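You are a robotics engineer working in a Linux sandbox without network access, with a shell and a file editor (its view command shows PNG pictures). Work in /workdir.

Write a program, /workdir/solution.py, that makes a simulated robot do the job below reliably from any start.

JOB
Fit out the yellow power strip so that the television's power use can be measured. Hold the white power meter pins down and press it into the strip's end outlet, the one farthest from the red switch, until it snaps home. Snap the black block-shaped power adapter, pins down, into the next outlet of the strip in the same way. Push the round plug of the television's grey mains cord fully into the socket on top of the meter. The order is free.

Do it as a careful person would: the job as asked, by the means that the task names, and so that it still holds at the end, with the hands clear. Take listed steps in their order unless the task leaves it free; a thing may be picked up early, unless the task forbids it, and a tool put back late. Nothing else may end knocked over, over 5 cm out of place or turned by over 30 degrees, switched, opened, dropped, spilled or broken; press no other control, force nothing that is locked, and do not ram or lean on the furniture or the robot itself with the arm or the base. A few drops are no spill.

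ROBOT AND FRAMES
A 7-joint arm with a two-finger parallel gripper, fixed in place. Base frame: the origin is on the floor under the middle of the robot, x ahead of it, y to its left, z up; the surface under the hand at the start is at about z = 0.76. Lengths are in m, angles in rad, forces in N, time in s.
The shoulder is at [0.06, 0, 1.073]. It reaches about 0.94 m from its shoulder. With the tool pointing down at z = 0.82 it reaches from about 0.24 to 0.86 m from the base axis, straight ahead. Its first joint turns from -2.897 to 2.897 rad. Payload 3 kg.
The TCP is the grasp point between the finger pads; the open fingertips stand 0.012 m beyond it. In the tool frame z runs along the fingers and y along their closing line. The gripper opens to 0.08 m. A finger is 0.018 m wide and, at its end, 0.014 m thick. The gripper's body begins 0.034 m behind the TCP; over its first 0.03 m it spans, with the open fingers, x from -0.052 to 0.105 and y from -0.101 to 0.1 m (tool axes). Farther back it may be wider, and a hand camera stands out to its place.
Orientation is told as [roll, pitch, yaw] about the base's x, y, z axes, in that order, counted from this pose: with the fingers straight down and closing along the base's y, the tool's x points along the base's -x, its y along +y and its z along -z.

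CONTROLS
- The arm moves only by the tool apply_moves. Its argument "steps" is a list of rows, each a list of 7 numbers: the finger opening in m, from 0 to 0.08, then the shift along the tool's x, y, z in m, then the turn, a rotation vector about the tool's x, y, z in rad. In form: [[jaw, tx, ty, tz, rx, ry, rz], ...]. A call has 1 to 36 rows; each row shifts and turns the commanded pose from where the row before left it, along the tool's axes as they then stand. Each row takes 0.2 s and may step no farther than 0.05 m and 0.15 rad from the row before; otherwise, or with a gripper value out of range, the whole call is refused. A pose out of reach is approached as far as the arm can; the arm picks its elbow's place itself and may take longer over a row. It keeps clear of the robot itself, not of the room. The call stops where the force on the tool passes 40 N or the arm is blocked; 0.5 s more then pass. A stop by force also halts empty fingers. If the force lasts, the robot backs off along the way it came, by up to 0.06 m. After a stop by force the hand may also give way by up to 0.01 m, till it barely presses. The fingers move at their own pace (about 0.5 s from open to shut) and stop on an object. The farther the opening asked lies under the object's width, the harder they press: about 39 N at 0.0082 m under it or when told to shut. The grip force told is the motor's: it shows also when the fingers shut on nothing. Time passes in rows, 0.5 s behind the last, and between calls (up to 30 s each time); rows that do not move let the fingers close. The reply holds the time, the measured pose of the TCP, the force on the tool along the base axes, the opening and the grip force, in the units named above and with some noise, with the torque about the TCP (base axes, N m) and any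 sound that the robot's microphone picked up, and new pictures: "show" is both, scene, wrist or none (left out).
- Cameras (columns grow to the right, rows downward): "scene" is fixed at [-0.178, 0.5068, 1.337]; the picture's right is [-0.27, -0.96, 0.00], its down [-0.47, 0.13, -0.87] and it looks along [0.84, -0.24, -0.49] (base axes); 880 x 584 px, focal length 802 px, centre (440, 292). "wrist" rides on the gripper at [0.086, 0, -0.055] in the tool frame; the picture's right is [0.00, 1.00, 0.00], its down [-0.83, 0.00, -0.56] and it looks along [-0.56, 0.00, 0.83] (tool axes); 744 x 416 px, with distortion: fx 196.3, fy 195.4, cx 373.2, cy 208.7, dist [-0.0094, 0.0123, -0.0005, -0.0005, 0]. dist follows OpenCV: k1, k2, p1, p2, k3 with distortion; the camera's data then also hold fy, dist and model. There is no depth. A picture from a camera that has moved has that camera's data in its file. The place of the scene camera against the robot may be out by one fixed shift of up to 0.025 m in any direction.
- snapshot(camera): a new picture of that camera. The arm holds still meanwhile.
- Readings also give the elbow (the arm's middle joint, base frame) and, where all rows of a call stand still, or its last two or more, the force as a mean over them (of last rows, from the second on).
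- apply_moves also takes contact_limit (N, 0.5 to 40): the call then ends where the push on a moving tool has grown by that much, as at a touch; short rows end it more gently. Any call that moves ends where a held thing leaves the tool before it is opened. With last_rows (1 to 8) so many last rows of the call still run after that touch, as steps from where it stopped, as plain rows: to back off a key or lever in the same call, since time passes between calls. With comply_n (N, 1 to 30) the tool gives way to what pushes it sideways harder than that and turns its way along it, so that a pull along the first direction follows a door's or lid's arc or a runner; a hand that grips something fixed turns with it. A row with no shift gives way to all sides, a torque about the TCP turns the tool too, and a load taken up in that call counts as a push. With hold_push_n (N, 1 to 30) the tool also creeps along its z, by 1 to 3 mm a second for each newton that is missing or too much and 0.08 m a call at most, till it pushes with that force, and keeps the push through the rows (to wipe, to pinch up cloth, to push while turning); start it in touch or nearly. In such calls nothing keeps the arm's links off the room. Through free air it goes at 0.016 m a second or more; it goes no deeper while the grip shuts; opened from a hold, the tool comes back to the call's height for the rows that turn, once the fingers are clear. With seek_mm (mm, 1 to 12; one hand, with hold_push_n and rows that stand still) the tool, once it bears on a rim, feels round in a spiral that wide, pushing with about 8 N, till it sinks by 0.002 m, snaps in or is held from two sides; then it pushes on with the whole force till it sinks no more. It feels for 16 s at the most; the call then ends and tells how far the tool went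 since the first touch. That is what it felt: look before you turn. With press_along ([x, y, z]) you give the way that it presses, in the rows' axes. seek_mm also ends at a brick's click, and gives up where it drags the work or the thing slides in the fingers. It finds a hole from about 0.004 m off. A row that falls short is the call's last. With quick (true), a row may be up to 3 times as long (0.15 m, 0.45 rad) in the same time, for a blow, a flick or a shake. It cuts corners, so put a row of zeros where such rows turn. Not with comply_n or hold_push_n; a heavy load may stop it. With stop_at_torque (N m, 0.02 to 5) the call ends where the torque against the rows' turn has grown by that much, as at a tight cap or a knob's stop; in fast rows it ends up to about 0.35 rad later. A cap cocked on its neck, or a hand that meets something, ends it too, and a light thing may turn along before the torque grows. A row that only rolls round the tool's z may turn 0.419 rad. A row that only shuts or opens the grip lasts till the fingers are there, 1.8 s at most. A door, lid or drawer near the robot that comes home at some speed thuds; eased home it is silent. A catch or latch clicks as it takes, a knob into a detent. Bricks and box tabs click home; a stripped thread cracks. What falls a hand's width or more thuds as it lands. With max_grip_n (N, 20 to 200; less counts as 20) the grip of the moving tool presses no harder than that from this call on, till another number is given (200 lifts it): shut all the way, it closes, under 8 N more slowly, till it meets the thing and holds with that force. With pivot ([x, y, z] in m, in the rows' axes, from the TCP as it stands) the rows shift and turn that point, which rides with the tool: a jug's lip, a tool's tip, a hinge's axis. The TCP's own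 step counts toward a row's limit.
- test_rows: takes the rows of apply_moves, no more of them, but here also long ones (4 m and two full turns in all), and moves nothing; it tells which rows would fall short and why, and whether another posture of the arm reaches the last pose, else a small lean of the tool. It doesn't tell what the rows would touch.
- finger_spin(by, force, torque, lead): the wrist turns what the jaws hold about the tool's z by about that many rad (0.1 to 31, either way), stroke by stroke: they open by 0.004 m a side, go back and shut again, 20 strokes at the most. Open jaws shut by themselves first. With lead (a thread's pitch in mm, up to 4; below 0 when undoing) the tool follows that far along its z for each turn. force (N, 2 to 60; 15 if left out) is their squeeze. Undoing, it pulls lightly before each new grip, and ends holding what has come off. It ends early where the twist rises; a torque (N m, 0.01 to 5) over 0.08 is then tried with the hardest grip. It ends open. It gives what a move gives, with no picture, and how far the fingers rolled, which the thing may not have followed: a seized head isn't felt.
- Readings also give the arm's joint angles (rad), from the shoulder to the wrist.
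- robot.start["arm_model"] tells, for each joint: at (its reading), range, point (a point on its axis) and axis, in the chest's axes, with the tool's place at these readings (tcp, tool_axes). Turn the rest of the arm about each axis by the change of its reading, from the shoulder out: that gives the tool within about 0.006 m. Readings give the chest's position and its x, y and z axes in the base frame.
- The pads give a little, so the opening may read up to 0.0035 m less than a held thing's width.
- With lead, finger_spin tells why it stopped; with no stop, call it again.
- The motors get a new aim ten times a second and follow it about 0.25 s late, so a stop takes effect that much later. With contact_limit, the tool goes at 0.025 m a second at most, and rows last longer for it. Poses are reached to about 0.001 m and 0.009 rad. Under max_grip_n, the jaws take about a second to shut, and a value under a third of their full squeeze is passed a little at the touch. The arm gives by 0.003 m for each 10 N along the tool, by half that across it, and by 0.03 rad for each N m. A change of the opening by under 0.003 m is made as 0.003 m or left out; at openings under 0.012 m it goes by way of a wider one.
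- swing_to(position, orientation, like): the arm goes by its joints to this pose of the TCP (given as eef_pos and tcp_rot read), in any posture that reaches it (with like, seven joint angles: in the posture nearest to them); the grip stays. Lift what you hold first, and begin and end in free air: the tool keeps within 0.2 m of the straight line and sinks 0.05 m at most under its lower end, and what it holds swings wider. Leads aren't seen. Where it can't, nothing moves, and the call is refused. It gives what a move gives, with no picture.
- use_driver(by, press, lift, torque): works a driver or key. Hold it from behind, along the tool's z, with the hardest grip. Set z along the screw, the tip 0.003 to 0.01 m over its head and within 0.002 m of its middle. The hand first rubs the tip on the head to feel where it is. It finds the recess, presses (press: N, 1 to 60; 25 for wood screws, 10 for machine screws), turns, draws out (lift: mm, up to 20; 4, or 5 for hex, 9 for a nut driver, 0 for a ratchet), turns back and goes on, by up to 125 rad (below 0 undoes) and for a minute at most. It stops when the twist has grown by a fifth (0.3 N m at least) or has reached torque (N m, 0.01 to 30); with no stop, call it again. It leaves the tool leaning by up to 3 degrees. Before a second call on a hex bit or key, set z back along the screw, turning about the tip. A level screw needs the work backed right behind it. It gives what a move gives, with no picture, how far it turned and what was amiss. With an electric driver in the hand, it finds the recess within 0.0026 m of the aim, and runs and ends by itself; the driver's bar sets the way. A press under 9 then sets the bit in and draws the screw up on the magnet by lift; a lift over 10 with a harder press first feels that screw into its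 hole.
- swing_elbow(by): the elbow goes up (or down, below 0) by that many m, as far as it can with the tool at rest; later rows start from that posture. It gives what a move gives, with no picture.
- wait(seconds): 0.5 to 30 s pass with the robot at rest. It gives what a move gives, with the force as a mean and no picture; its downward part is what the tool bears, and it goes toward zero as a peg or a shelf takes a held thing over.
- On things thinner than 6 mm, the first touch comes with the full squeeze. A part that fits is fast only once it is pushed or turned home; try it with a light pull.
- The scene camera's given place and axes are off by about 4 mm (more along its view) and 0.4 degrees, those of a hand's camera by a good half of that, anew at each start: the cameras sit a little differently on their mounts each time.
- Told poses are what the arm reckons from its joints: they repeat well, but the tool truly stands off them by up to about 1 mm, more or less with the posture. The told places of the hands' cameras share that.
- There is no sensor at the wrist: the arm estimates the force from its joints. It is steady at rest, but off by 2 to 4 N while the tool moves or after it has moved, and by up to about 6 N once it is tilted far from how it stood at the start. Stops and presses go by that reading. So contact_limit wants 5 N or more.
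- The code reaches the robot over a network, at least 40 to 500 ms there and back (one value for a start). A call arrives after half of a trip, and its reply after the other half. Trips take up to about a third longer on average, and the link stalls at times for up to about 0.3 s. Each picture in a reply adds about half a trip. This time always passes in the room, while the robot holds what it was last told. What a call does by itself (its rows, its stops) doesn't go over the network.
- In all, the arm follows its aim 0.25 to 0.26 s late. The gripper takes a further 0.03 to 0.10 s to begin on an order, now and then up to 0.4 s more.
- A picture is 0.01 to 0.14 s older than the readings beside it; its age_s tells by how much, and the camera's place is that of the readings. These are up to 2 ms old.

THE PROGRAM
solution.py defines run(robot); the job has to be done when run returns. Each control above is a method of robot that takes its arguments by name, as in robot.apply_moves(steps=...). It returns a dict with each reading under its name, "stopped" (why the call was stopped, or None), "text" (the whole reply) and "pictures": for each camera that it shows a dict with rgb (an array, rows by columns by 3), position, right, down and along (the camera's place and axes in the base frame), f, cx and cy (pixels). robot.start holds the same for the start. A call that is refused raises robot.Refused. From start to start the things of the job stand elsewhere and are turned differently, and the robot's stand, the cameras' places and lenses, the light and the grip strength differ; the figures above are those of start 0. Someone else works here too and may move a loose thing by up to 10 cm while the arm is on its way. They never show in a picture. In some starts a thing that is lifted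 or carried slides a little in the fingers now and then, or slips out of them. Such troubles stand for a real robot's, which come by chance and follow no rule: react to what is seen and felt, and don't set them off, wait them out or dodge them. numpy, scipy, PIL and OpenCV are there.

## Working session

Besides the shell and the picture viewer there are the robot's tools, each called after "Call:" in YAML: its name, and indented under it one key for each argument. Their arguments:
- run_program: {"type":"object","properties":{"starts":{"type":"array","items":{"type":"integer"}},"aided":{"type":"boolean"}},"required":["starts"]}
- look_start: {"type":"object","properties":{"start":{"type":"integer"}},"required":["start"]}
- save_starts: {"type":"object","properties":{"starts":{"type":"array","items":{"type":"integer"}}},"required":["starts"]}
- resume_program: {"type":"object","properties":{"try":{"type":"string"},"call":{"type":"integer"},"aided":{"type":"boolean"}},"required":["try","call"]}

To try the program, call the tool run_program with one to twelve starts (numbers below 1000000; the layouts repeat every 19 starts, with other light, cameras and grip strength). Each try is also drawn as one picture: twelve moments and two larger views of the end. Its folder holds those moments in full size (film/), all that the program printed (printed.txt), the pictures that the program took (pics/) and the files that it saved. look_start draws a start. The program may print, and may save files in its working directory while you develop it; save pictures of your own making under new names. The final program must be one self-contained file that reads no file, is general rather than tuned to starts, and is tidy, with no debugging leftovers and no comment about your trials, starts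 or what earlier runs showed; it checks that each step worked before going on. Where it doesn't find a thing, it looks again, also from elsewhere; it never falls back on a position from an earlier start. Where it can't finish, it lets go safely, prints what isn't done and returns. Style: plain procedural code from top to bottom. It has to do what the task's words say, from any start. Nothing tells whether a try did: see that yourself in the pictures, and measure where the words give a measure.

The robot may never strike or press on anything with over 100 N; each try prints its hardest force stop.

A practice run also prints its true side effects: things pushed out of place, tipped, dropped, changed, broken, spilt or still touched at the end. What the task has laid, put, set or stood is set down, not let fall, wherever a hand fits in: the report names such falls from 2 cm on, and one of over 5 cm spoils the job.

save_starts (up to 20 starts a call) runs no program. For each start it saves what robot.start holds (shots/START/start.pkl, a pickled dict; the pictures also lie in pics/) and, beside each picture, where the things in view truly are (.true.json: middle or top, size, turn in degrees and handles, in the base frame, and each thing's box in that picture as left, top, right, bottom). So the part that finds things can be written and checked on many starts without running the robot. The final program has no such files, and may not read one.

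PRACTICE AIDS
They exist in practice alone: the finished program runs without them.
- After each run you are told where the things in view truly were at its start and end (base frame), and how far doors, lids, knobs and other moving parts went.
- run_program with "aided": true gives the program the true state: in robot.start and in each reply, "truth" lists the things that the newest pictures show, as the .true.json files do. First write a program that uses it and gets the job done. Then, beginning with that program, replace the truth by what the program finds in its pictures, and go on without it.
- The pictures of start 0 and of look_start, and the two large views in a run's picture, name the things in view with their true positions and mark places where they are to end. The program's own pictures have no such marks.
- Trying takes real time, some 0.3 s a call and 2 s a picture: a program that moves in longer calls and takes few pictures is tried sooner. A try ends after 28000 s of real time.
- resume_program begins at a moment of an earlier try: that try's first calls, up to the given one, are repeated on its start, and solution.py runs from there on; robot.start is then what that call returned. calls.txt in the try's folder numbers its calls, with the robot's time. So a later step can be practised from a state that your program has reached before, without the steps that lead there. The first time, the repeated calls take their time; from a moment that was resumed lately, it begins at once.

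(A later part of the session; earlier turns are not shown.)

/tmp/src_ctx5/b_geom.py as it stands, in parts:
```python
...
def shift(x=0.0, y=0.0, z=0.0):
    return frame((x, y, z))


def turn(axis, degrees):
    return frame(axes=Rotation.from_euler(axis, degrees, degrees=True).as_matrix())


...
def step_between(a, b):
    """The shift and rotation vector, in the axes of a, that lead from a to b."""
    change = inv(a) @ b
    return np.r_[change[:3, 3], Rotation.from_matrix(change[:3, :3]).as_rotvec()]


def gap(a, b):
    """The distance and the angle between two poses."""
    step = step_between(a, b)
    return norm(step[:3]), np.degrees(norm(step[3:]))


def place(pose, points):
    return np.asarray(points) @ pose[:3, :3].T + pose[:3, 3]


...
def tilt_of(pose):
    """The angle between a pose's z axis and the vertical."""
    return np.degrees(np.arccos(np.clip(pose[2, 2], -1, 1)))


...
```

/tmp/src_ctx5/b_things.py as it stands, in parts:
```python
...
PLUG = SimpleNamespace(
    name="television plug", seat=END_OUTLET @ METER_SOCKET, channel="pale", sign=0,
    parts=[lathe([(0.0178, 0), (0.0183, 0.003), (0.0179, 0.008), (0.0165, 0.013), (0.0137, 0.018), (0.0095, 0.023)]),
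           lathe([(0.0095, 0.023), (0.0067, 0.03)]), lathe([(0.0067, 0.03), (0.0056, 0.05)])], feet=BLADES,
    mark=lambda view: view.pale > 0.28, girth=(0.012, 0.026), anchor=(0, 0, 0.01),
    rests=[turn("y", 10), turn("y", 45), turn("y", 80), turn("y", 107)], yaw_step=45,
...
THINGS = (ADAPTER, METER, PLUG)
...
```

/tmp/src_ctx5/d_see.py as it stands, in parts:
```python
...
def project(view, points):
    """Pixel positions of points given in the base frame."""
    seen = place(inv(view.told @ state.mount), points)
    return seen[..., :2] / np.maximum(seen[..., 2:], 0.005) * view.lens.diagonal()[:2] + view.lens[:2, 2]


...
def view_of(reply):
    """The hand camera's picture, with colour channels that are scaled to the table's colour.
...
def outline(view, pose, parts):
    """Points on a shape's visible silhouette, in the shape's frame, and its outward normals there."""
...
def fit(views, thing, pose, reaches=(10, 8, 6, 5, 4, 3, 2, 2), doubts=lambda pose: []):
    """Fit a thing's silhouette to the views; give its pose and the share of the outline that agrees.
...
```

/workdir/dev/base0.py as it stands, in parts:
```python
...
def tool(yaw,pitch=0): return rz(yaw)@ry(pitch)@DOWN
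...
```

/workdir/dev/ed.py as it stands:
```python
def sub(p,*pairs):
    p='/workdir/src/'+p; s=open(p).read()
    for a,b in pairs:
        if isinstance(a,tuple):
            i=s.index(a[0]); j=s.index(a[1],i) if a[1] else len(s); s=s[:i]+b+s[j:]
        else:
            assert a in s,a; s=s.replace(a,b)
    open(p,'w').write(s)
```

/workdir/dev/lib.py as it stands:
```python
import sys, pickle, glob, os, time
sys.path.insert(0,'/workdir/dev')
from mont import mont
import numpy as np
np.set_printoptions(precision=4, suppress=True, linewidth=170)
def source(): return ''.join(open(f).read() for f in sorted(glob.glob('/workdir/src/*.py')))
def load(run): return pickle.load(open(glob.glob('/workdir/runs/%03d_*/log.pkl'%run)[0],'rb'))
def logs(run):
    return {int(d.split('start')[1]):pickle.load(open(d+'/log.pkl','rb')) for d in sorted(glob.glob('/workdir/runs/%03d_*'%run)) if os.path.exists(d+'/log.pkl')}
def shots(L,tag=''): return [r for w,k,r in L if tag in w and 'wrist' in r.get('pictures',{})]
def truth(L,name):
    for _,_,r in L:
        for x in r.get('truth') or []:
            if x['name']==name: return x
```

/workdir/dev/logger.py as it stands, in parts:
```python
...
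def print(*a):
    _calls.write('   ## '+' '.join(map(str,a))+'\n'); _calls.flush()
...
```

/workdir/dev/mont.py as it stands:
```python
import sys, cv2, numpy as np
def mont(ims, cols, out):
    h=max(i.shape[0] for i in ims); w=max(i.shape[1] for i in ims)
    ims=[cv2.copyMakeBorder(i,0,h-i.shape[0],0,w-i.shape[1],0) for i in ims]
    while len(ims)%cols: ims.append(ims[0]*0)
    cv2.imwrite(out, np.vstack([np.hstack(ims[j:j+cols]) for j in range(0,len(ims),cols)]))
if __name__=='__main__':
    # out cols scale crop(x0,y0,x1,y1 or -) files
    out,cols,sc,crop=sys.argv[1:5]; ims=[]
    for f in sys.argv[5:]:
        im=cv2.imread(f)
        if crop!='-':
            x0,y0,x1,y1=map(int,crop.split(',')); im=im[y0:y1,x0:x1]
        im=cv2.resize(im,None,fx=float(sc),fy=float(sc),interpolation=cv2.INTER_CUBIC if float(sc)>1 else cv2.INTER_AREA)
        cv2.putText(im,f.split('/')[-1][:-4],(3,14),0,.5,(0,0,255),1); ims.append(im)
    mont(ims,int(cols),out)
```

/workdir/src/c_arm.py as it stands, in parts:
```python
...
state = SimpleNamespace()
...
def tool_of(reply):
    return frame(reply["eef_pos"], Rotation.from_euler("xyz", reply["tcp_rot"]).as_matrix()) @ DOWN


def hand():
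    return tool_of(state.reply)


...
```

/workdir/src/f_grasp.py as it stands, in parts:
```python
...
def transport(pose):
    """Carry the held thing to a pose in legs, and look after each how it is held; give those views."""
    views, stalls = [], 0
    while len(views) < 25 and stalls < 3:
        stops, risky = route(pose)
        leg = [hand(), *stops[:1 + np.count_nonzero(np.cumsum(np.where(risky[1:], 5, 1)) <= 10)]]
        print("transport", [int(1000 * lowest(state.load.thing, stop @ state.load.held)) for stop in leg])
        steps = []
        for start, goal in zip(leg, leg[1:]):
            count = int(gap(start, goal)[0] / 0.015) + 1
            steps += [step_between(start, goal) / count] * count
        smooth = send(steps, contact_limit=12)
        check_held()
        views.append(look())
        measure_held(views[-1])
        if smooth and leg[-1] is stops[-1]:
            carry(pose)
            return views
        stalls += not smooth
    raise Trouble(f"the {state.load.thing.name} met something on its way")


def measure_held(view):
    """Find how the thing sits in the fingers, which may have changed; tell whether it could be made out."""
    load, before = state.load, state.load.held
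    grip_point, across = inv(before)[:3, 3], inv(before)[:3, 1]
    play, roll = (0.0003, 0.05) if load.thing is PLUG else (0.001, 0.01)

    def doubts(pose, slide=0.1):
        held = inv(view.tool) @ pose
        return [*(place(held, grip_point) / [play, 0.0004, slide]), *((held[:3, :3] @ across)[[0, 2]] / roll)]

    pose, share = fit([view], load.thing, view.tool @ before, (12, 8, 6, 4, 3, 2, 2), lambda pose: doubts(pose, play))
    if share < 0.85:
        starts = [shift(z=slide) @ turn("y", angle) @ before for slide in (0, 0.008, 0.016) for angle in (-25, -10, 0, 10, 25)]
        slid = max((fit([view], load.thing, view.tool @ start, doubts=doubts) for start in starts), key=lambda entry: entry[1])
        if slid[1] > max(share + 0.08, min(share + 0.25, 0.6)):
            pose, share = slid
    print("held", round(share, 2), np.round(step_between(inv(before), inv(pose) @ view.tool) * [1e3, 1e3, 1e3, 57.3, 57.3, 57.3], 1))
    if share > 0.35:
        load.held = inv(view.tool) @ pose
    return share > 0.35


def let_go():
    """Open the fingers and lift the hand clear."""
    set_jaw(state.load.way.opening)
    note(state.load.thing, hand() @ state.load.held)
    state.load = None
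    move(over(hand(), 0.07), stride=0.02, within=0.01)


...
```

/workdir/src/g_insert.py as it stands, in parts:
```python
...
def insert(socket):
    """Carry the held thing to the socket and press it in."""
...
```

View /workdir/v/a.png

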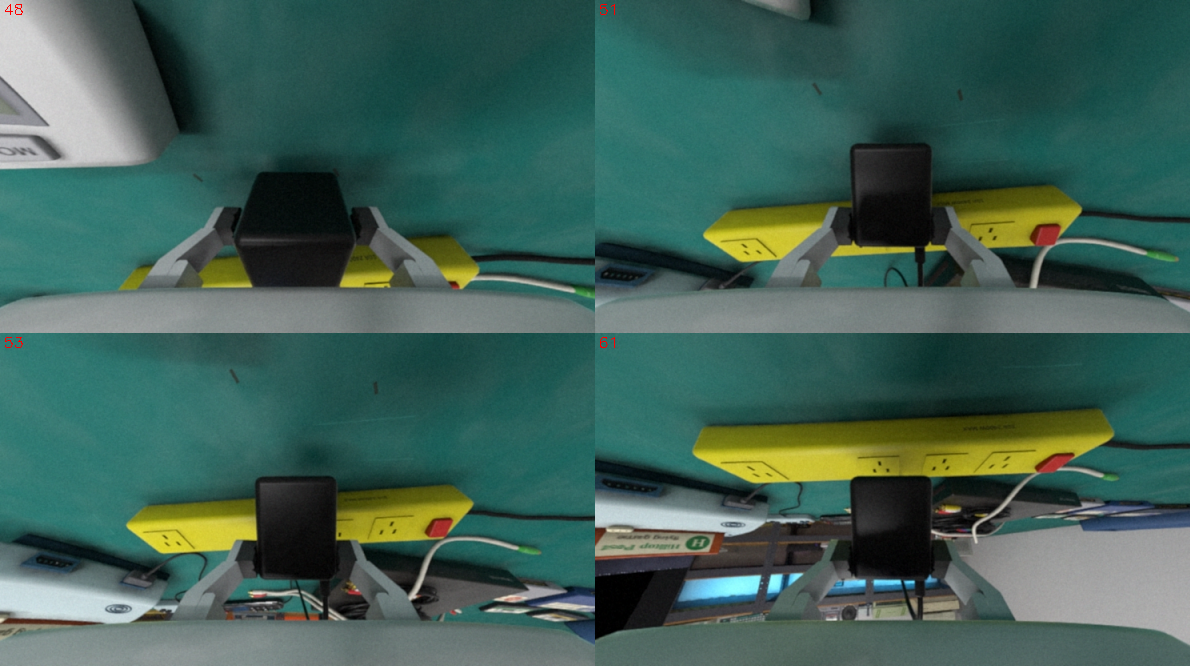

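```bash
cd /workdir/dev; cat > t35.py <<'EOF'
from lib import *
exec(source())
N={t.name:t for t in THINGS}; TN={'adapter':'power adapter','power meter':'power meter','television plug':'television plug'}
CEN={'adapter':(0,-0.0026,0.015),'power meter':(-0.0341,0,0.0137),'television plug':(0,0,.017)}
def err(name,pose,t): return norm(place(pose,CEN[name])-t['centre'])*1e3, tilt_of(pose)-t.get('tilt',0)
def collect(runs):
    out=[]
    for run in runs:
        for d in sorted(glob.glob('/workdir/runs/%03d_*'%run)):
            if not os.path.exists(d+'/log.pkl'): continue
            f='/tmp/held_%s.pkl'%os.path.basename(d)
            if not os.path.exists(f):
                L=pickle.load(open(d+'/log.pkl','rb')); E=[]
                for i,(w,k,r) in enumerate(L):
                    if w.startswith('held') and 'before' in k:
                        t=[x for x in r.get('truth') or [] if x['name']==TN[k['thing']]]
                        if t: E.append((os.path.basename(d),i,k,r,t[0]))
                pickle.dump(E,open(f,'wb'))
            out+=pickle.load(open(f,'rb'))
    return out
if __name__=='__main__':
    E=collect(range(19,29)); print(len(E)); prev=None; big=[]
    for j,(d,i,k,r,t) in enumerate(E):
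        e=err(k['thing'],tool_of(r)@k['before'],t)
        c=place(inv(tool_of(r)),t['centre'])
        same=prev is not None and prev[0]==d and prev[1]==k['thing'] and i-prev[2]<8
        moved=norm(c-prev[3])*1e3 if same else e[0]
        if moved>4: print(d,i,k['thing'],'moved %.0f'%moved,'err before %.0f %.0f'%e,np.round((c-place(k['before'],CEN[k['thing']]))*1e3),'next' if same else 'first','op',r['opening'])
        prev=(d,k['thing'],i,c)
EOF
time python3 t35.py
```

```text
666
021_start2 98 power meter moved 17 err before 17 -9 [-2.  1. 17.] first op 0.0607
021_start3 181 television plug moved 6 err before 6 -3 [3. 0. 5.] first op 0.0103
021_start4 183 television plug moved 8 err before 8 -10 [-7. -0.  1.] first op 0.0106
025_start13 109 power meter moved 18 err before 18 -5 [-1. -0. 18.] first op 0.0597
025_start16 173 power meter moved 9 err before 9 -10 [-3.  1. -9.] first op 0.0599
025_start16 182 power meter moved 9 err before 9 -9 [-4.  1. -8.] first op 0.0599
025_start16 195 power meter moved 9 err before 9 -6 [-4.  1. -8.] first op 0.0599
025_start17 141 adapter moved 11 err before 11 -14 [-11.   1.   0.] first op 0.0506
026_start6 260 television plug moved 4 err before 4 -4 [ 1. -0.  4.] first op 0.0104
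028_start11 136 power meter moved 15 err before 15 -5 [-3. -0. 14.] first op 0.0599
028_start11 138 power meter moved 15 err before 16 -2 [ 0.  1. 16.] next op 0.0597
028_start2 261 television plug moved 14 err before 14 -8 [-1.  3. 14.] first op 0.0092
028_start3 134 power meter moved 17 err before 17 -1 [-3.  1. 17.] first op 0.0605
028_start3 136 power meter moved 13 err before 15 -5 [-4.  0. 15.] next op 0.0599
028_start8 51 adapter moved 30 err before 30 -27 [ 4.  1. 29.] first op 0.0481
028_start8 522 television plug moved 5 err before 7 1 [-3.  1.  7.] next op 0.0104
real	0m4.899s
user	0m1.677s
sys	0m1.980s
```

```bash
cd /workdir/dev; cat > t36.py <<'EOF'
from t35 import *
E=collect(range(19,29))
cases=[('021_start2',98),('021_start3',181),('021_start4',183),('025_start13',109),('025_start16',173),('025_start16',182),('025_start17',141),('026_start6',260),('028_start11',136),('028_start11',138),('028_start2',261),('028_start3',134),('028_start3',136),('028_start8',51),('028_start8',522)]
for d,i,k,r,t in E:
    if (d,i) not in cases: continue
    state.mount=k['mount']; view=view_of(r); thing=N[k['thing']]; before=k['before']
    grip_point, across = inv(before)[:3, 3], inv(before)[:3, 1]
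    play, roll = (0.0003, 0.05) if thing is PLUG else (0.001, 0.01)
    def doubts(pose):
        held = inv(view.tool) @ pose
        moved=place(before, inv(held)[:3,3])
        return [*(moved / [play if thing is PLUG else 0.006, 0.0004, 0.1]), *((held[:3, :3] @ across)[[0, 2]] / roll)]
    t0=time.time()
    F=[fit([view],thing,view.tool@turn('y',a)@shift(z=s)@before,doubts=doubts) for s in (0,.01,.02,.03) for a in (-40,-20,0,20,40)]
    F.sort(key=lambda f:-f[1]); seen=[]
    print(d,i,thing.name,'%.1fs'%(time.time()-t0))
    for p,sh in F:
        if any(gap(p,q)[0]<.004 and gap(p,q)[1]<6 for q in seen) or len(seen)>2: continue
        seen.append(p); print('    %.2f'%sh,'err %.0f %.0f'%err(thing.name,p,t),np.round(step_between(inv(before), inv(p) @ view.tool) * [1e3, 1e3, 1e3, 57.3, 57.3, 57.3]))
EOF
time python3 t36.py
```

```text
021_start2 98 power meter 0.1s
    0.90 err 2 0 [  6.   0. -10.  -1.  -9.   2.]
    0.56 err 12 -6 [ 1.  0. -6. -1.  3.  1.]
    0.43 err 7 8 [  9.   0. -12.  -1. -17.   1.]
021_start3 181 television plug 0.2s
    0.85 err 0 3 [-0. -0. -5.  1. -6. -1.]
    0.36 err 38 38 [  0.  -0. -26.   2.  41.   1.]
    0.32 err 32 59 [ -0.   0. -12.   0. -62.  -0.]
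021_start4 183 television plug 0.2s
    0.84 err 1 5 [ 0.  0. -3. -2. 15.  0.]
    0.54 err 15 11 [ -0.  -0. -17.   1.  22.  -0.]
    0.15 err 24 2 [  0.   0. -26.  -1.  12.   0.]
025_start13 109 power meter 0.1s
    0.98 err 1 -0 [  3.   0. -14.  -0.  -5.  -0.]
    0.57 err 10 15 [  7.   0. -15.   0. -20.   0.]
    0.50 err 4 6 [  5.   0. -15.   0. -11.   0.]
025_start16 173 power meter 0.1s
    0.58 err 2 -3 [-1. -0.  4. -0.  7. -0.]
    0.56 err 9 -10 [-0. -0.  1. -0. -0. -0.]
    0.50 err 17 21 [ 0. -0. 11. -0. 31.  0.]
025_start16 182 power meter 0.1s
    0.63 err 9 -9 [ 0.  0. -0.  0.  0. -0.]
    0.61 err 2 -2 [-1.  0.  3. -0.  7.  0.]
    0.44 err 21 36 [-0.  0.  7. -0. 45.  0.]
025_start17 141 adapter 0.1s
    0.81 err 2 3 [ 0. -1.  0.  0. 17.  0.]
    0.52 err 15 5 [ 7. -1. 10.  0. 19. -0.]
    0.43 err 12 -2 [-6. -1. -9.  0. 12. -0.]
026_start6 260 television plug 0.2s
    0.67 err 1 -2 [ 0. -0. -5. -1. -2.  1.]
    0.45 err 16 23 [  0.   0.  -5.  -2. -35.   1.]
    0.41 err 35 -16 [  0.  -0. -33.   4.  17.  -1.]
028_start11 136 power meter 0.1s
    0.96 err 1 -1 [  5.   1. -11.  -0.  -4.  -0.]
    0.55 err 14 -11 [ 1.  0. -6. -0. 10. -0.]
    0.54 err 17 17 [ 12.   0. -17.  -0. -22.  -0.]
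028_start11 138 power meter 0.1s
    0.99 err 2 1 [  2.   0. -15.  -0.  -3.   1.]
    0.54 err 10 14 [  7.   0. -15.  -0. -16.   0.]
    0.49 err 18 24 [ 10.   0. -16.  -0. -26.   0.]
028_start2 261 television plug 0.2s
    0.84 err 1 -3 [ -0.   0. -15.   3.   3.   0.]
    0.38 err 15 5 [  0.   0.  -1.   0. -13.   0.]
    0.20 err 15 13 [  0.  -0.  -5.   3. -20.  -1.]
028_start3 134 power meter 0.1s
    0.99 err 2 -0 [  2.   1. -15.  -1.  -1.   2.]
    0.38 err 9 13 [  5.   0. -17.  -1. -14.   1.]
    0.35 err 20 29 [  4.  -0. -17.  -1. -30.   1.]
028_start3 136 power meter 0.1s
    0.97 err 2 1 [  6.   0. -10.  -1.  -5.  -0.]
    0.34 err 23 31 [  6.   0.  -7.  -0. -36.   0.]
    0.21 err 51 37 [-2. -0.  4.  0. 55.  0.]
028_start8 51 adapter 0.1s
    0.89 err 2 -4 [-19.   0. -25.  -0.  23.   0.]
    0.74 err 17 32 [ 28.   0. -33.  -0. -61.   0.]
    0.61 err 14 -11 [ -4.   0. -21.  -0. -17.   0.]
028_start8 522 television plug 0.2s
    0.87 err 2 -0 [-0.  0. -6. -0.  1. -0.]
    0.33 err 28 52 [  0.  -0.  -1.  -0. -51.   0.]
    0.31 err 17 7 [ -0.  -0. -22.   1.  11.   0.]
real	0m3.191s
user	0m3.039s
sys	0m0.372s
```

```bash
cd /workdir/dev; cat > /tmp/e1.py <<'EOF'
import sys; sys.path.insert(0,'/workdir/dev')
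from ed import sub
sub('f_grasp.py',(('def measure_held','def let_go'),'''def measure_held(view):
    """Find how the thing sits in the fingers, where it may have slid or swung; tell whether it could be made out."""
    load, before = state.load, state.load.held
    across, roll = inv(before)[:3, 1], 0.05 if load.thing is PLUG else 0.01

    def fitted(start, play, reaches):
        def doubts(pose):
            held = inv(view.tool) @ pose
            return [*(place(before, inv(held)[:3, 3]) / play), *((held[:3, :3] @ across)[[0, 2]] / roll)]

        return fit([view], load.thing, view.tool @ start, reaches, doubts)

    tight, loose = ((0.0003, 0.0004, 0.0003), (0.0003, 0.0004, 0.1)) if load.thing is PLUG else ((0.001, 0.0004, 0.001), (0.01, 0.0004, 0.1))
    pose, share = fitted(before, tight, (12, 8, 6, 4, 3, 2, 2))
    if share < 0.85:
        slid = max((fitted(turn("y", angle) @ shift(z=slide) @ before, loose, (10, 8, 6, 5, 4, 3, 2, 2))
                    for slide in np.arange(0, 0.035, 0.008) for angle in (-40, -24, -10, 0, 10, 24, 40)), key=lambda entry: entry[1])
        if slid[1] > max(share + 0.08, min(share + 0.25, 0.6)):
            pose, share = slid
    print("held", round(share, 2), np.round(step_between(inv(before), inv(pose) @ view.tool) * [1e3, 1e3, 1e3, 57.3, 57.3, 57.3], 1))
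    if share > 0.35:
        load.held = inv(view.tool) @ pose
    return share > 0.35


'''))
EOF
python3 /tmp/e1.py; cat > t37.py <<'EOF'
from t35 import *
import t35
from multiprocessing import Pool
E=collect(range(19,int(sys.argv[1])+1))
def one(j):
    d,i,k,r,t=E[j]; state.mount=k['mount']; view=view_of(r); out=[]
    t35.print=lambda *a:out.append(a)
    state.load=SimpleNamespace(thing=N[k['thing']],held=k['before']); measure_held(view)
    return d,i,k['thing'],out[0][1],err(k['thing'],view.tool@k['before'],t),err(k['thing'],view.tool@state.load.held,t)
R=Pool(8).map(one,range(len(E)))
for name in TN:
    A=np.array([(x[3],*x[4],*x[5]) for x in R if x[2]==name and (x[0],x[1]>52 and x[1]<200)!=('028_start8',True)])
    print(name,len(A),'share pct',np.percentile(A[:,0],[1,10,50]),'pos',np.percentile(A[:,3],[50,90,99]),'tilt',np.percentile(abs(A[:,4]),[50,90,99]))
for x in R:
    if (x[5][0]>4 or abs(x[5][1])>5.5) and (x[0],x[1]>52 and x[1]<200)!=('028_start8',True): print(*x[:4],np.round(x[4]),np.round(x[5]))
EOF
nproc; time OMP_NUM_THREADS=1 python3 t37.py 28
```

```text
2
adapter 178 share pct [0.7377 0.88   0.95  ] pos [1.1185 2.1129 7.6764] tilt [ 0.6143  1.2803 14.3347]
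power meter 219 share pct [0.5244 0.83   0.95  ] pos [1.9554 2.8969 9.7912] tilt [0.6765 1.555  9.6961]
television plug 220 share pct [0.3357 0.55   0.77  ] pos [1.0441 2.1324 7.107 ] tilt [0.7674 2.7089 5.3566]
024_start6 83 adapter 0.83 [2. 0.] [ 8. 17.]
024_start6 85 adapter 0.84 [ 1. -0.] [ 8. 14.]
024_start6 260 power meter 0.33 [3. 8.] [3. 8.]
024_start6 262 power meter 0.48 [3. 8.] [3. 7.]
024_start6 365 power meter 1.0 [4. 3.] [ 12. -11.]
025_start16 157 power meter 0.67 [ 1. -0.] [11. 11.]
025_start16 159 power meter 0.89 [2. 1.] [9. 9.]
025_start16 161 power meter 0.83 [10. -3.] [10. -3.]
025_start16 163 power meter 0.62 [  9. -10.] [  9. -10.]
025_start16 165 power meter 0.61 [  9. -10.] [  9. -10.]
025_start16 173 power meter 0.59 [  9. -10.] [  9. -10.]
025_start16 182 power meter 0.63 [ 9. -9.] [ 9. -9.]
025_start16 195 power meter 0.83 [ 9. -6.] [ 9. -6.]
025_start16 197 power meter 0.68 [ 9. -3.] [ 9. -2.]
025_start16 199 power meter 0.68 [ 9. -0.] [9. 0.]
025_start16 241 power meter 0.85 [ 2. -1.] [9. 9.]
025_start16 243 power meter 0.85 [ 9. -1.] [ 9. -2.]
025_start16 245 power meter 0.82 [ 9. -9.] [ 9. -9.]
025_start16 247 power meter 0.72 [ 9. -9.] [ 9. -9.]
025_start16 254 power meter 0.69 [ 9. -8.] [ 8. -8.]
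026_start10 295 television plug 0.3 [7. 4.] [7. 4.]
026_start10 297 television plug 0.33 [ 8. -1.] [ 8. -1.]
026_start10 299 television plug 0.53 [ 7. -7.] [ 7. -7.]
026_start10 301 television plug 0.55 [ 7. -7.] [ 7. -7.]
028_start8 209 adapter 0.76 [ 1. -0.] [  8. -17.]
028_start8 213 adapter 0.74 [ 3. -7.] [6. 8.]
real	1m0.183s
user	1m52.735s
sys	0m5.494s
```

```bash
cd /workdir/dev; cat > t38.py <<'EOF'
from t35 import *
E=collect(range(19,29)); ims=[]
cases=[('024_start6',83),('024_start6',365),('025_start16',157),('025_start16',159),('025_start16',241),('028_start8',209),('028_start8',213),('026_start10',295),('024_start6',260)]
for d,i,k,r,t in E:
    if (d,i) not in cases: continue
    state.mount=k['mount']; view=view_of(r); thing=N[k['thing']]
    print(d,i,'unslid',fit([view],thing,view.tool@k['before'],(3,2),lambda p:step_between(view.tool@k['before'],p)/[.001,.001,.001,.01,.01,.01])[1])
    state.load=SimpleNamespace(thing=thing,held=k['before']); measure_held(view)
    im=np.uint8(np.clip(view.rgb[...,::-1],0,255)).copy()
    for h,c in ((k['before'],(0,255,0)),(state.load.held,(0,0,255))):
        p=view.tool@h
        for q in project(view,place(p,outline(view,p,thing.parts)[0])): cv2.circle(im,tuple(np.int32(q)),1,c,-1)
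    im=im[60:400,172:572].copy(); cv2.putText(im,'%s %d'%(d,i),(3,14),0,.5,(0,255,255)); ims.append(im)
mont(ims,3,'/workdir/v/a.png')
EOF
python3 t38.py
```

```text
024_start6 83 unslid 0.7303370786516854
held 0.83 [  5.7   0.   -9.3  -0.1 -19.    0.1]
024_start6 260 unslid 0.2524271844660194
held 0.33 [ 1.2 -0.8  1.1  0.1 -0.8 -1.6]
024_start6 365 unslid 0.7790697674418605
held 1.0 [  2.9   0.1  -5.7   0.3 -14.   -0.1]
025_start16 157 unslid 0.5777777777777777
held 0.67 [  2.2   0.2  -6.2  -0.  -11.7   0.1]
025_start16 159 unslid 0.6404494382022472
held 0.89 [ 1.2 -0.2 -4.2 -0.1 -8.1  0. ]
025_start16 241 unslid 0.6444444444444445
held 0.85 [ 1.7  0.  -4.8  0.1 -9.3 -0.2]
026_start10 295 unslid 0.3582089552238806
held 0.3 [-0.  -0.1  0.   1.2  0.4  0.1]
028_start8 209 unslid 0.7777777777777778
held 0.76 [ -0.   -1.1  -2.2  -0.5 -19.3  -0.2]
028_start8 213 unslid 0.7625
held 0.74 [-1.7  0.5  3.8  0.  15.   0.2]
```

View /workdir/v/a.png

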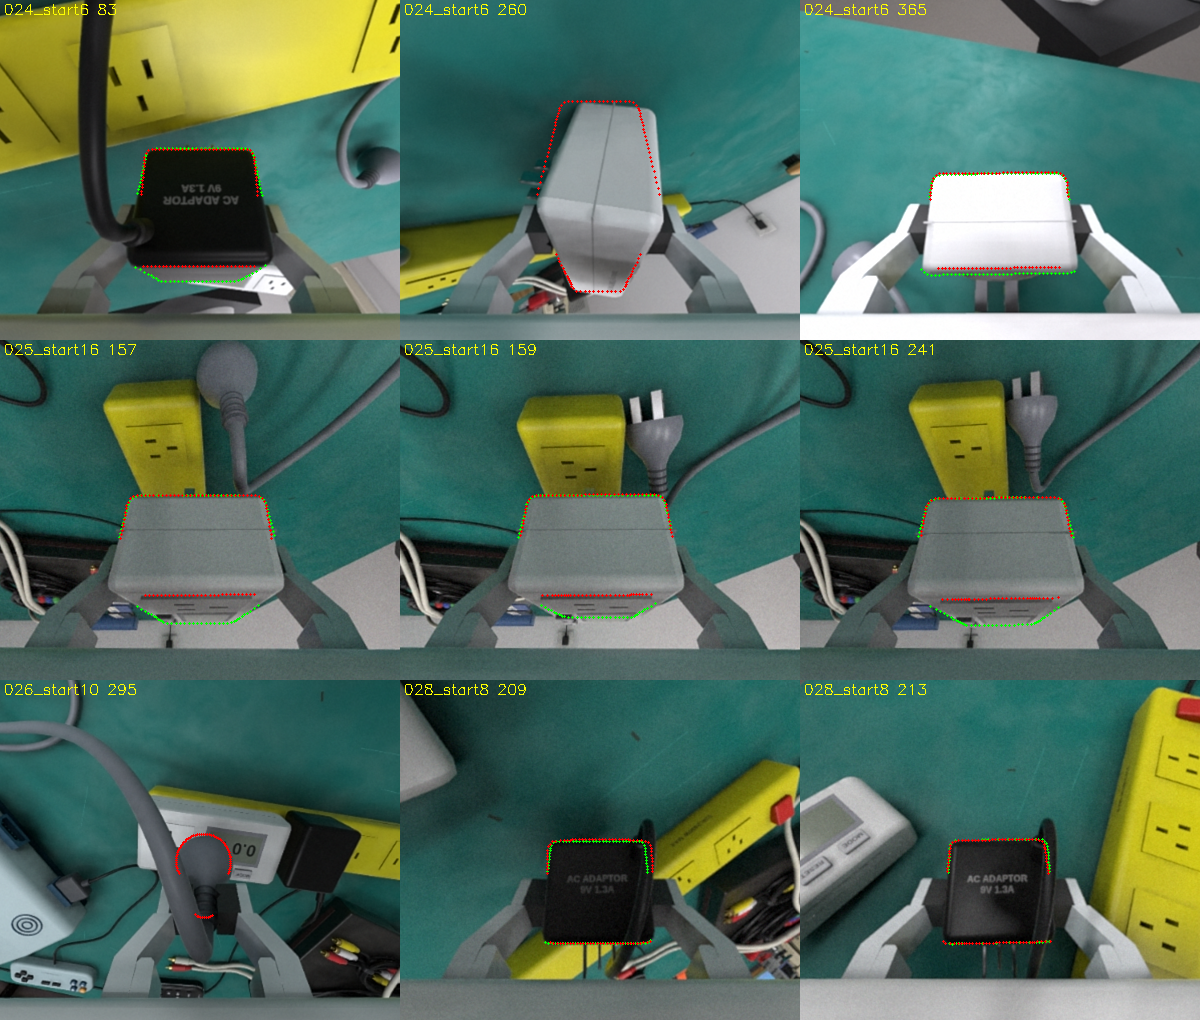

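```bash
cd /workdir/dev; cat > t39.py <<'EOF'
from t35 import *
import t35
src=source().replace("        if slid[1] > max(share + 0.08","        BOX.append((pose,share,*slid))\n        if slid[1] > max(share + 0.08").replace('print("held"','0 and print("held"')
H={'BOX':[]}; exec(src,H); HN={t.name:t for t in H['THINGS']}
E=collect(range(19,29)); out=[]
for d,i,k,r,t in E:
    H['state'].mount=k['mount']; view=H['view_of'](r); thing=HN[k['thing']]; H['BOX'].clear()
    H['state'].load=SimpleNamespace(thing=thing,held=k['before']); H['measure_held'](view)
    if H['BOX']:
        p,s,q,z=H['BOX'][0]
        out.append((d,i,thing.name,s,z,len(H['outline'](view,p,thing.parts)[0]),len(H['outline'](view,q,thing.parts)[0]),err(thing.name,p,t),err(thing.name,q,t),gap(inv(p)@view.tool,inv(q)@view.tool)))
pickle.dump(out,open('/tmp/t39.pkl','wb'))
for d,i,n,s,z,a,b,e0,e1,g in out:
    if z>s+0.05 and (g[0]>.002 or g[1]>3) and not (d=='028_start8' and 52<i<200): print(d,i,n[:5],'%.2f->%.2f'%(s,z),'n %d->%d'%(s*a,z*b),'err %.0f %.0f ->'%e0,'%.0f %.0f'%e1,'| %.0f mm %.0f deg'%(g[0]*1e3,g[1]),'GOOD' if e1[0]<e0[0]-1 else 'BAD' if e1[0]>e0[0]+1 else '')
EOF
OMP_NUM_THREADS=1 python3 t39.py
```

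```text
021_start2 98 power 0.32->0.91 n 25->93 err 14 -9 -> 1 0 | 10 mm 9 deg GOOD
021_start3 181 telev 0.57->0.85 n 48->76 err 6 10 -> 0 3 | 4 mm 7 deg GOOD
021_start5 466 telev 0.52->0.70 n 39->51 err 1 4 -> 1 1 | 0 mm 5 deg 
024_start6 83 adapt 0.73->0.83 n 65->70 err 1 0 -> 8 17 | 11 mm 19 deg BAD
024_start6 85 adapt 0.73->0.84 n 64->70 err 1 -0 -> 8 14 | 10 mm 18 deg BAD
024_start6 87 adapt 0.73->0.80 n 64->68 err 2 0 -> 7 9 | 10 mm 18 deg BAD
024_start6 260 power 0.33->0.44 n 33->41 err 3 8 -> 10 8 | 4 mm 25 deg BAD
024_start6 365 power 0.77->1.00 n 66->81 err 4 4 -> 12 -11 | 6 mm 15 deg BAD
025_start13 109 power 0.29->0.98 n 21->103 err 16 -5 -> 1 0 | 13 mm 5 deg GOOD
025_start16 157 power 0.57->0.67 n 50->56 err 2 1 -> 11 11 | 6 mm 10 deg BAD
025_start16 159 power 0.62->0.89 n 54->77 err 2 1 -> 9 9 | 4 mm 8 deg BAD
025_start16 201 power 0.53->0.64 n 44->57 err 9 8 -> 1 -0 | 5 mm 10 deg GOOD
025_start16 241 power 0.57->0.85 n 50->73 err 2 1 -> 9 9 | 4 mm 8 deg BAD
025_start17 345 telev 0.78->0.89 n 72->82 err 1 1 -> 3 -2 | 2 mm 4 deg BAD
025_start17 347 telev 0.66->0.81 n 60->74 err 2 -2 -> 1 0 | 2 mm 3 deg 
026_start10 293 telev 0.31->0.51 n 21->34 err 2 -0 -> 8 6 | 8 mm 6 deg BAD
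026_start10 297 telev 0.33->0.38 n 21->25 err 8 -1 -> 2 -1 | 6 mm 6 deg GOOD
026_start6 260 telev 0.40->0.69 n 42->73 err 7 5 -> 1 -2 | 5 mm 8 deg GOOD
026_start6 282 telev 0.42->0.51 n 45->60 err 1 2 -> 15 30 | 1 mm 27 deg BAD
028_start10 256 telev 0.36->0.47 n 29->37 err 1 4 -> 1 -0 | 0 mm 4 deg 
028_start11 136 power 0.43->0.96 n 21->75 err 21 -7 -> 1 -1 | 12 mm 18 deg GOOD
028_start11 138 power 0.21->0.99 n 20->104 err 14 -0 -> 2 1 | 14 mm 1 deg GOOD
028_start11 254 telev 0.56->0.83 n 44->65 err 5 3 -> 2 -1 | 3 mm 4 deg GOOD
028_start14 290 telev 0.70->0.91 n 54->67 err 2 -1 -> 2 -0 | 3 mm 4 deg 
028_start2 261 telev 0.38->0.86 n 35->77 err 17 9 -> 1 -3 | 14 mm 20 deg GOOD
028_start3 134 power 0.15->0.97 n 7->72 err 17 -1 -> 2 -0 | 15 mm 2 deg GOOD
028_start3 136 power 0.58->0.97 n 58->101 err 9 4 -> 2 1 | 8 mm 3 deg GOOD
028_start8 51 adapt 0.07->0.97 n 4->88 err 30 -22 -> 2 -2 | 31 mm 20 deg GOOD
028_start8 211 adapt 0.49->0.74 n 39->59 err 9 -21 -> 2 -4 | 2 mm 17 deg GOOD
028_start8 213 adapt 0.46->0.74 n 36->61 err 9 -20 -> 6 8 | 5 mm 28 deg GOOD
028_start8 522 telev 0.49->0.88 n 43->78 err 9 7 -> 2 -0 | 6 mm 8 deg GOOD
```

```bash
cd /workdir; cat > /tmp/e1.py <<'EOF'
import sys; sys.path.insert(0,'/workdir/dev')
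from ed import sub
sub('f_grasp.py',("        if slid[1] > max(share + 0.08, min(share + 0.25, 0.6)):","        if slid[1] > max(share + (0.1 if load.thing is PLUG else 0.3), 0.6):"),
("        stalls += not smooth\n","        stalls += not smooth or gap(hand(), leg[-1])[1] > 4\n"))
EOF
python3 /tmp/e1.py; cat > dev/mv.sh <<'EOF'
#!/bin/bash
# mv.sh RUN start from to : compact moves by call index
awk -v a=$3 -v b=$4 '/^[0-9]/{i=$1} i>=a && i<=b' /workdir/runs/$1_start$2/moves.txt | sed "s/  */ /g; s/q\[[^]]*\]//; s/<advance<plug_in//; s/<approach//; s/<insert//; s/{'contact_limit': \([0-9]*\)}/cl\1/; s/{'show': 'wrist'}//; s/{}//; s/| t[0-9]* //" | cut -c1-${W:-170}
EOF
chmod +x dev/mv.sh; for s in 14 16; do grep -n "socket\|touch\|seek\|press\|seated\|depth\|STRIP" runs/028_start$s/moves.txt | grep "##" | head -24 | cut -c1-100; done; grep -B14 "out of reach" runs/028_start12/moves.txt | cut -c1-150
```

```text
22:   ## STRIP (array([0.635, 0.535]), np.float64(-33.0))
39:   ## depth [ -60.  -112.3  -20.2    0.1   -0.5  -12.2]
77:   ## socket 0 [0.2 0.  0.  0.  0.  0.1]
84:   ## touch 16.2
86:   ## seek [-0.8 -1.   5.9  0.5 -0.3 -0.6]  it sank and bears again, or is held from t
89:   ## press 32 snap 1.8 [0.3, -1.3, -7.4]
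105:   ## seated adapter 0.78
106:   ## depth [-0.7 -1.1 -0.   0.4  0.2 -0.2]
143:   ## depth [ -46.2 -233.7  -17.1   -2.6  -14.7  -18.6]
178:   ## socket 3 [-0.2  0.3  0.   0.   0.  -0. ]
186:   ## touch 16.9
188:   ## seek [ 2.  -1.3  2.2 -0.2  0.8 -0. ]  it sank and bears again, or is held from t
191:   ## press 32 snap 1.0 [-8.3, -8.4, 26.0]
214:   ## seated power meter 0.94
215:   ## depth [ 2.4 -8.3  1.   0.1 -0.2 -1.2]
236:   ## STRIP (array([0.631, 0.527]), np.float64(-34.5))
251:   ## depth [ 0.2 -0.5  0.8 -0.5 -0.2  0. ]
287:   ## depth [ 203.5 -225.4  -63.3    0.4    0.8  -98.6]
378:   ## socket 1 [ 0.4 -0.   0.   0.   0.  -0.1]
387:   ## touch 21.0
389:   ## seek [ 0.2  1.7 10.7  0.  -1.3 -0.3]  it sank and bears again, or is held from t
392:   ## press 32 snap 1.4 [-1.8, 0.5, -7.4]
410:   ## seated television plug 0.81
411:   ## depth [ 0.9  1.4  0.5 -0.6  0.2 -0.3]
24:   ## STRIP (array([0.6 , 0.43]), np.float64(-33.0))
41:   ## depth [ -60.3 -112.2  -19.7    0.6    0.4  -12.2]
79:   ## socket 0 [ 0.2 -0.   0.   0.   0.   0. ]
86:   ## touch 16.4
88:   ## seek [ 2.  -2.7  5.9  0.4  0.5 -0.6]  it sank and bears again, or is held from t
91:   ## press 32 snap 0.5 [4.2, 3.4, -0.6]
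107:   ## seated adapter 0.8
108:   ## depth [ 1.7 -0.6  0.3  1.2  0.7  0.2]
145:   ## depth [ -45.4 -224.   -17.3   -2.7  -14.7  -16.1]
205:   ## depth [-119.  -211.4  -17.2   -3.3  -14.6  -16.1]
251:   ## socket 1 [-0.2  0.3  0.   0.   0.   0.2]
259:   ## touch 16.9
261:   ## seek [ 1.  -0.6  2.8 -0.1 -0.3 -0.6]  it sank and bears again, or is held from t
264:   ## press 32 snap 1.3 [-0.6, 1.6, -1.1]
281:   ## seated power meter 0.93
282:   ## depth [  1.  -10.3   0.7  -1.4  -0.3  -1.5]
303:   ## STRIP (array([0.597, 0.42 ]), np.float64(-34.2))
318:   ## depth [ 0.1  0.   0.7  0.  -0.4 -0.2]
354:   ## depth [ -22.8 -130.5  -63.6    0.1    1.  -104.4]
450:   ## socket 0 [ 0.  -0.1  0.   0.   0.   0. ]
457:   ## touch 17.2
459:   ## seek [ 0.1  3.1  6.5  0.1 -0.5 -0.4]  it sank and bears again, or is held from t
462:   ## press 32  2.2 [1.8, 2.7, 3.3]
466:   ## press 35  2.1 [-7.4, -3.6, 33.6]
260 feel_in<insert<advance<plug_in {'hold_push_n': 12, 'seek_mm': 4} n3 | t485 p[0.6027, 0.4984, 0.888] r[  0.   -3.3 -71.7] F[-1.0, 0.2, 1.9] op0.010
   ## seek [-1.2  2.1  7.3 -0.4  0.  -0.6]  it sank and bears again, or is held from t
261 lower<press_home<insert<advance<plug_in {'contact_limit': 32} n12 | t488 p[0.6037, 0.4992, 0.8825] r[  0.3  -3.  -71.7] F[-6.6, -4.9, 30.3] op0.01
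262 press_home<insert<advance<plug_in {} n2 | t490 p[0.6038, 0.4992, 0.8825] r[  0.3  -2.9 -71.7] F[-6.3, -4.5, 30.1] op0.0109 q[ 0.98  0.84 -0.31  1.
   ## press 32 snap 1.8 [-6.3, -4.5, 30.1]
263 bear<press_home<insert<advance {} n1 | t490 p[0.6038, 0.4992, 0.8824] r[  0.3  -2.9 -71.7] F[-6.0, -4.5, 30.2] op0.0109 q[ 0.98  0.84 -0.31  1.32 
264 bear<press_home<insert<advance<plug_in {} n1 | t491 p[0.6038, 0.4992, 0.8825] r[  0.3  -3.  -71.7] F[-2.1, -0.3, 15.0] op0.0109 q[ 0.98  0.84 -0.3
265 bear<press_home<insert<advance {} n1 | t492 p[0.6038, 0.4992, 0.8824] r[  0.3  -3.  -71.7] F[-2.2, -0.7, 15.5] op0.0109 q[ 0.98  0.84 -0.31  1.33 
266 bear<press_home<insert<advance<plug_in {} n1 | t493 p[0.6037, 0.4991, 0.8825] r[  0.3  -3.  -71.7] F[-0.1, 1.2, 8.7] op0.0109 q[ 0.98  0.84 -0.31 
267 bear<press_home<insert<advance {} n1 | t494 p[0.6037, 0.4991, 0.8825] r[  0.3  -3.  -71.7] F[-0.2, 1.2, 8.8] op0.0109 q[ 0.98  0.84 -0.31  1.33  0
268 bear<press_home<insert<advance<plug_in {} n1 | t495 p[0.6036, 0.499, 0.8825] r[  0.3  -3.  -71.7] F[1.3, 2.8, 3.6] op0.0109 q[ 0.98  0.84 -0.31  1
269 bear<press_home<insert<advance {} n1 | t496 p[0.6035, 0.4989, 0.8825] r[  0.3  -3.1 -71.7] F[1.3, 2.6, 3.7] op0.0109 q[ 0.98  0.84 -0.31  1.33  0.
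270 set_jaw<let_go<advance<plug_in {} n4 | t497 p[0.6024, 0.4986, 0.8813] r[  0.3  -3.1 -71.7] F[-0.7, 0.6, 2.1] op0.0347 q[ 0.98  0.84 -0.31  1.34  0
271 move<let_go<advance<plug_in {} n4 | t499 p[0.6023, 0.4983, 0.9508] r[  0.3  -3.1 -71.7] F[1.0, 0.4, 0.7] op0.0347 q[ 0.98  0.75 -0.33  1.3   0.19 
   ## Starting afresh: a place is out of reach.
```

```bash
cd /workdir; W=140 dev/mv.sh 028 14 184 203; W=140 dev/mv.sh 028 16 258 272; cd dev; python3 - <<'EOF'
from lib import *
for s,a,b in ((14,178,205),(16,251,273)):
    L=pickle.load(open('/workdir/runs/028_start%d/log.pkl'%s,'rb'))
    for i in range(a,b):
        for x in L[i][2].get('truth') or []:
            if x['name'] in('power meter',) and L[i][2].get('pictures'): print(s,i,x['name'],x['centre'],x['yaw'])
EOF
```

```text
184 move<travel<look<inspect_strip<inspect_strip  n2 p[0.6167, 0.5464, 0.8956] r[ 0. -19.7 51.5] F[0.4, -0.5, -1.3] op0.0799  
185 look<inspect_strip<inspect_strip<inspect  n1 p[0.6167, 0.5464, 0.8956] r[ 0. -19.7 51.5] F[0.5, -0.4, -1.4] op0.0799  
186 move<travel<look<inspect_strip<inspect_strip  n2 p[0.6165, 0.5461, 0.9599] r[ 0. -19.7 51.5] F[-0.1, -1.4, -2.6] op0.0799  
187 travel<look<inspect_strip<inspect_strip<inspect<find  n0 p[0.5836, 0.5683, 0.9602] r[ 0. 0.2 -35.8] F[-0.3, -0.5, -1.2] op0.0799  
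188 move<travel<look<inspect_strip<inspect_strip  n2 p[0.5839, 0.5679, 0.8968] r[ 0.1 -0.3 -35.7] F[0.2, -0.8, -0.4] op0.0799  
189 look<inspect_strip<inspect_strip<inspect  n1 p[0.5839, 0.5677, 0.8961] r[ 0. -0.3 -35.7] F[0.0, 0.5, -1.3] op0.0799  
 ## STRIP (array([0.631, 0.527]), np.float64(-34.5))
190 move<travel<look<look_round<inspect  n2 p[0.5837, 0.5672, 0.9607] r[ 0. -0.3 -35.8] F[0.0, -0.4, -2.0] op0.0799  
191 travel<look<look_round<inspect<find<advance  n0 p[0.6073, 0.5522, 0.961] r[ 0.1 0.2 -157.7] F[-0.6, -1.4, -1.0] op0.0799  
192 move<travel<look<look_round<inspect  n1 p[0.6073, 0.5527, 0.9453] r[ -0.2 -0.4 -157.7] F[1.0, -1.0, -0.7] op0.0799  
193 look<look_round<inspect<find  n1 p[0.6073, 0.5526, 0.9454] r[ -0.2 -0.4 -157.7] F[1.1, -0.8, -0.6] op0.0799  
194 move<travel<look<look_round<inspect  n1 p[0.6072, 0.5525, 0.9597] r[ -0.1 -0.4 -157.7] F[-0.2, -0.6, -1.5] op0.0799  
195 travel<look<look_round<inspect<find<advance  n0 p[0.6073, 0.5524, 0.9606] r[ 0. -0.2 82.4] F[0.5, -1.1, -1.7] op0.0799  
196 move<travel<look<look_round<inspect  n1 p[0.6073, 0.5524, 0.9457] r[ 0.2 0.2 82. ] F[-0.1, -1.1, 1.5] op0.0799  
197 look<look_round<inspect<find  n1 p[0.6073, 0.5523, 0.9455] r[ 0.2 0.2 82. ] F[0.6, -1.3, 1.0] op0.0799  
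198 move<travel<look<look_round<inspect  n1 p[0.6071, 0.5521, 0.9597] r[ 0.2 0.2 82. ] F[-0.5, -1.4, -1.6] op0.0799  
199 travel<look<look_round<inspect<find<advance  n0 p[0.6068, 0.5523, 0.9611] r[ -0.1 -0.1 -37.5] F[1.4, -1.3, -1.4] op0.0799  
200 move<travel<look<look_round<inspect  n1 p[0.6071, 0.5527, 0.9454] r[ 0. -0.1 -38. ] F[0.3, 0.2, -0.5] op0.0799  
201 look<look_round<inspect<find  n1 p[0.607, 0.5526, 0.945] r[ -0.1 -0.1 -38. ] F[0.2, 0.2, -1.0] op0.0799  
 ## inspect power meter 0.92 [0.603 0.546 0.819] 1 0.02
 ## signs [ 3. 0. -0.88]
 ## depth [ 0.2 -0.5 0.8 -0.5 -0.2 0. ]
202 move<travel<look<inspect_strip<inspect_strip  n2 p[0.6079, 0.5522, 1.0108] r[ -0.1 -0.1 -38. ] F[0.4, -1.5, -1.8] op0.0799  
203 travel<look<inspect_strip<inspect_strip<inspect<find  n0 p[0.5327, 0.5949, 1.0107] r[ 0.2 20.1 -141.8] F[1.4, -1.6, -1.4] op0.0799  
258 move<travel<look<inspect_strip<inspect_strip  n2 p[0.4976, 0.4871, 1.0106] r[ 0.1 19.9 -145.6] F[0.2, 1.2, -2.4] op0.08  
259 travel<look<inspect_strip<inspect_strip<inspect<find  n0 p[0.5477, 0.4535, 1.0108] r[ 0.2 -0.1 139.5] F[-0.4, 1.5, -0.8] op0.08  
260 move<travel<look<inspect_strip<inspect_strip  n2 p[0.5474, 0.4534, 0.956] r[ -0.1 0. 139.7] F[1.7, 0.2, -0.1] op0.08  
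261 look<inspect_strip<inspect_strip<inspect  n1 p[0.5475, 0.4534, 0.9559] r[ 0. 0. 139.7] F[1.7, 0.3, -0.7] op0.08  
262 move<travel<look<inspect_strip<inspect_strip  n2 p[0.5471, 0.4538, 1.01] r[ 0. 0. 139.7] F[0.2, 2.5, -0.2] op0.08  
263 travel<look<inspect_strip<inspect_strip<inspect<find  n0 p[0.4975, 0.4872, 1.0109] r[ 0.2 15.1 74.3] F[1.3, -0.4, 0.2] op0.08  
264 move<travel<look<inspect_strip<inspect_strip  n2 p[0.499, 0.4877, 0.9551] r[-0.2 14.9 74.3] F[-0.6, 2.1, -0.6] op0.08  
265 look<inspect_strip<inspect_strip<inspect  n1 p[0.4985, 0.4876, 0.9553] r[-0.2 14.8 74.3] F[0.0, 2.6, -0.8] op0.08  
266 move<travel<look<inspect_strip<inspect_strip  n2 p[0.4985, 0.4877, 1.0102] r[-0.1 14.8 74.3] F[-1.0, 1.2, -1.5] op0.08  
267 travel<look<inspect_strip<inspect_strip<inspect<find  n0 p[0.5804, 0.4309, 1.0113] r[ 0.1 -20.1 46.6] F[-0.2, 0.2, -1.6] op0.08  
268 move<travel<look<inspect_strip<inspect_strip  n2 p[0.5812, 0.4315, 0.9559] r[ 0.1 -20.1 46.7] F[0.2, 2.5, 0.3] op0.08  
269 look<inspect_strip<inspect_strip<inspect  n1 p[0.5807, 0.4315, 0.9553] r[ 0.1 -20. 46.7] F[0.0, 2.8, -0.3] op0.08  
270 move<travel<look<inspect_strip<inspect_strip  n2 p[0.5804, 0.4314, 1.0102] r[ 0.1 -20. 46.7] F[2.7, 2.4, -2.3] op0.08  
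271 travel<look<inspect_strip<inspect_strip<inspect<find  n0 p[0.5476, 0.454, 1.011] r[ 0.2 -0.1 -40.3] F[0.1, 0.0, 0.6] op0.08  
272 move<travel<look<inspect_strip<inspect_strip  n2 p[0.5472, 0.4529, 0.9559] r[ -0.2 0.2 -40.3] F[0.7, 1.7, -0.2] op0.08  
14 181 power meter [0.603, 0.547, 0.809] -34.0
14 185 power meter [0.603, 0.547, 0.809] -34.0
14 189 power meter [0.603, 0.547, 0.809] -34.0
14 193 power meter [0.603, 0.547, 0.809] -34.0
14 197 power meter [0.603, 0.547, 0.809] -34.0
14 201 power meter [0.603, 0.547, 0.809] -34.0
16 253 power meter [0.568, 0.439, 0.809] -34.0
16 257 power meter [0.568, 0.439, 0.809] -34.0
16 261 power meter [0.568, 0.439, 0.809] -34.0
16 265 power meter [0.568, 0.439, 0.809] -34.0
16 269 power meter [0.568, 0.439, 0.809] -34.0
```

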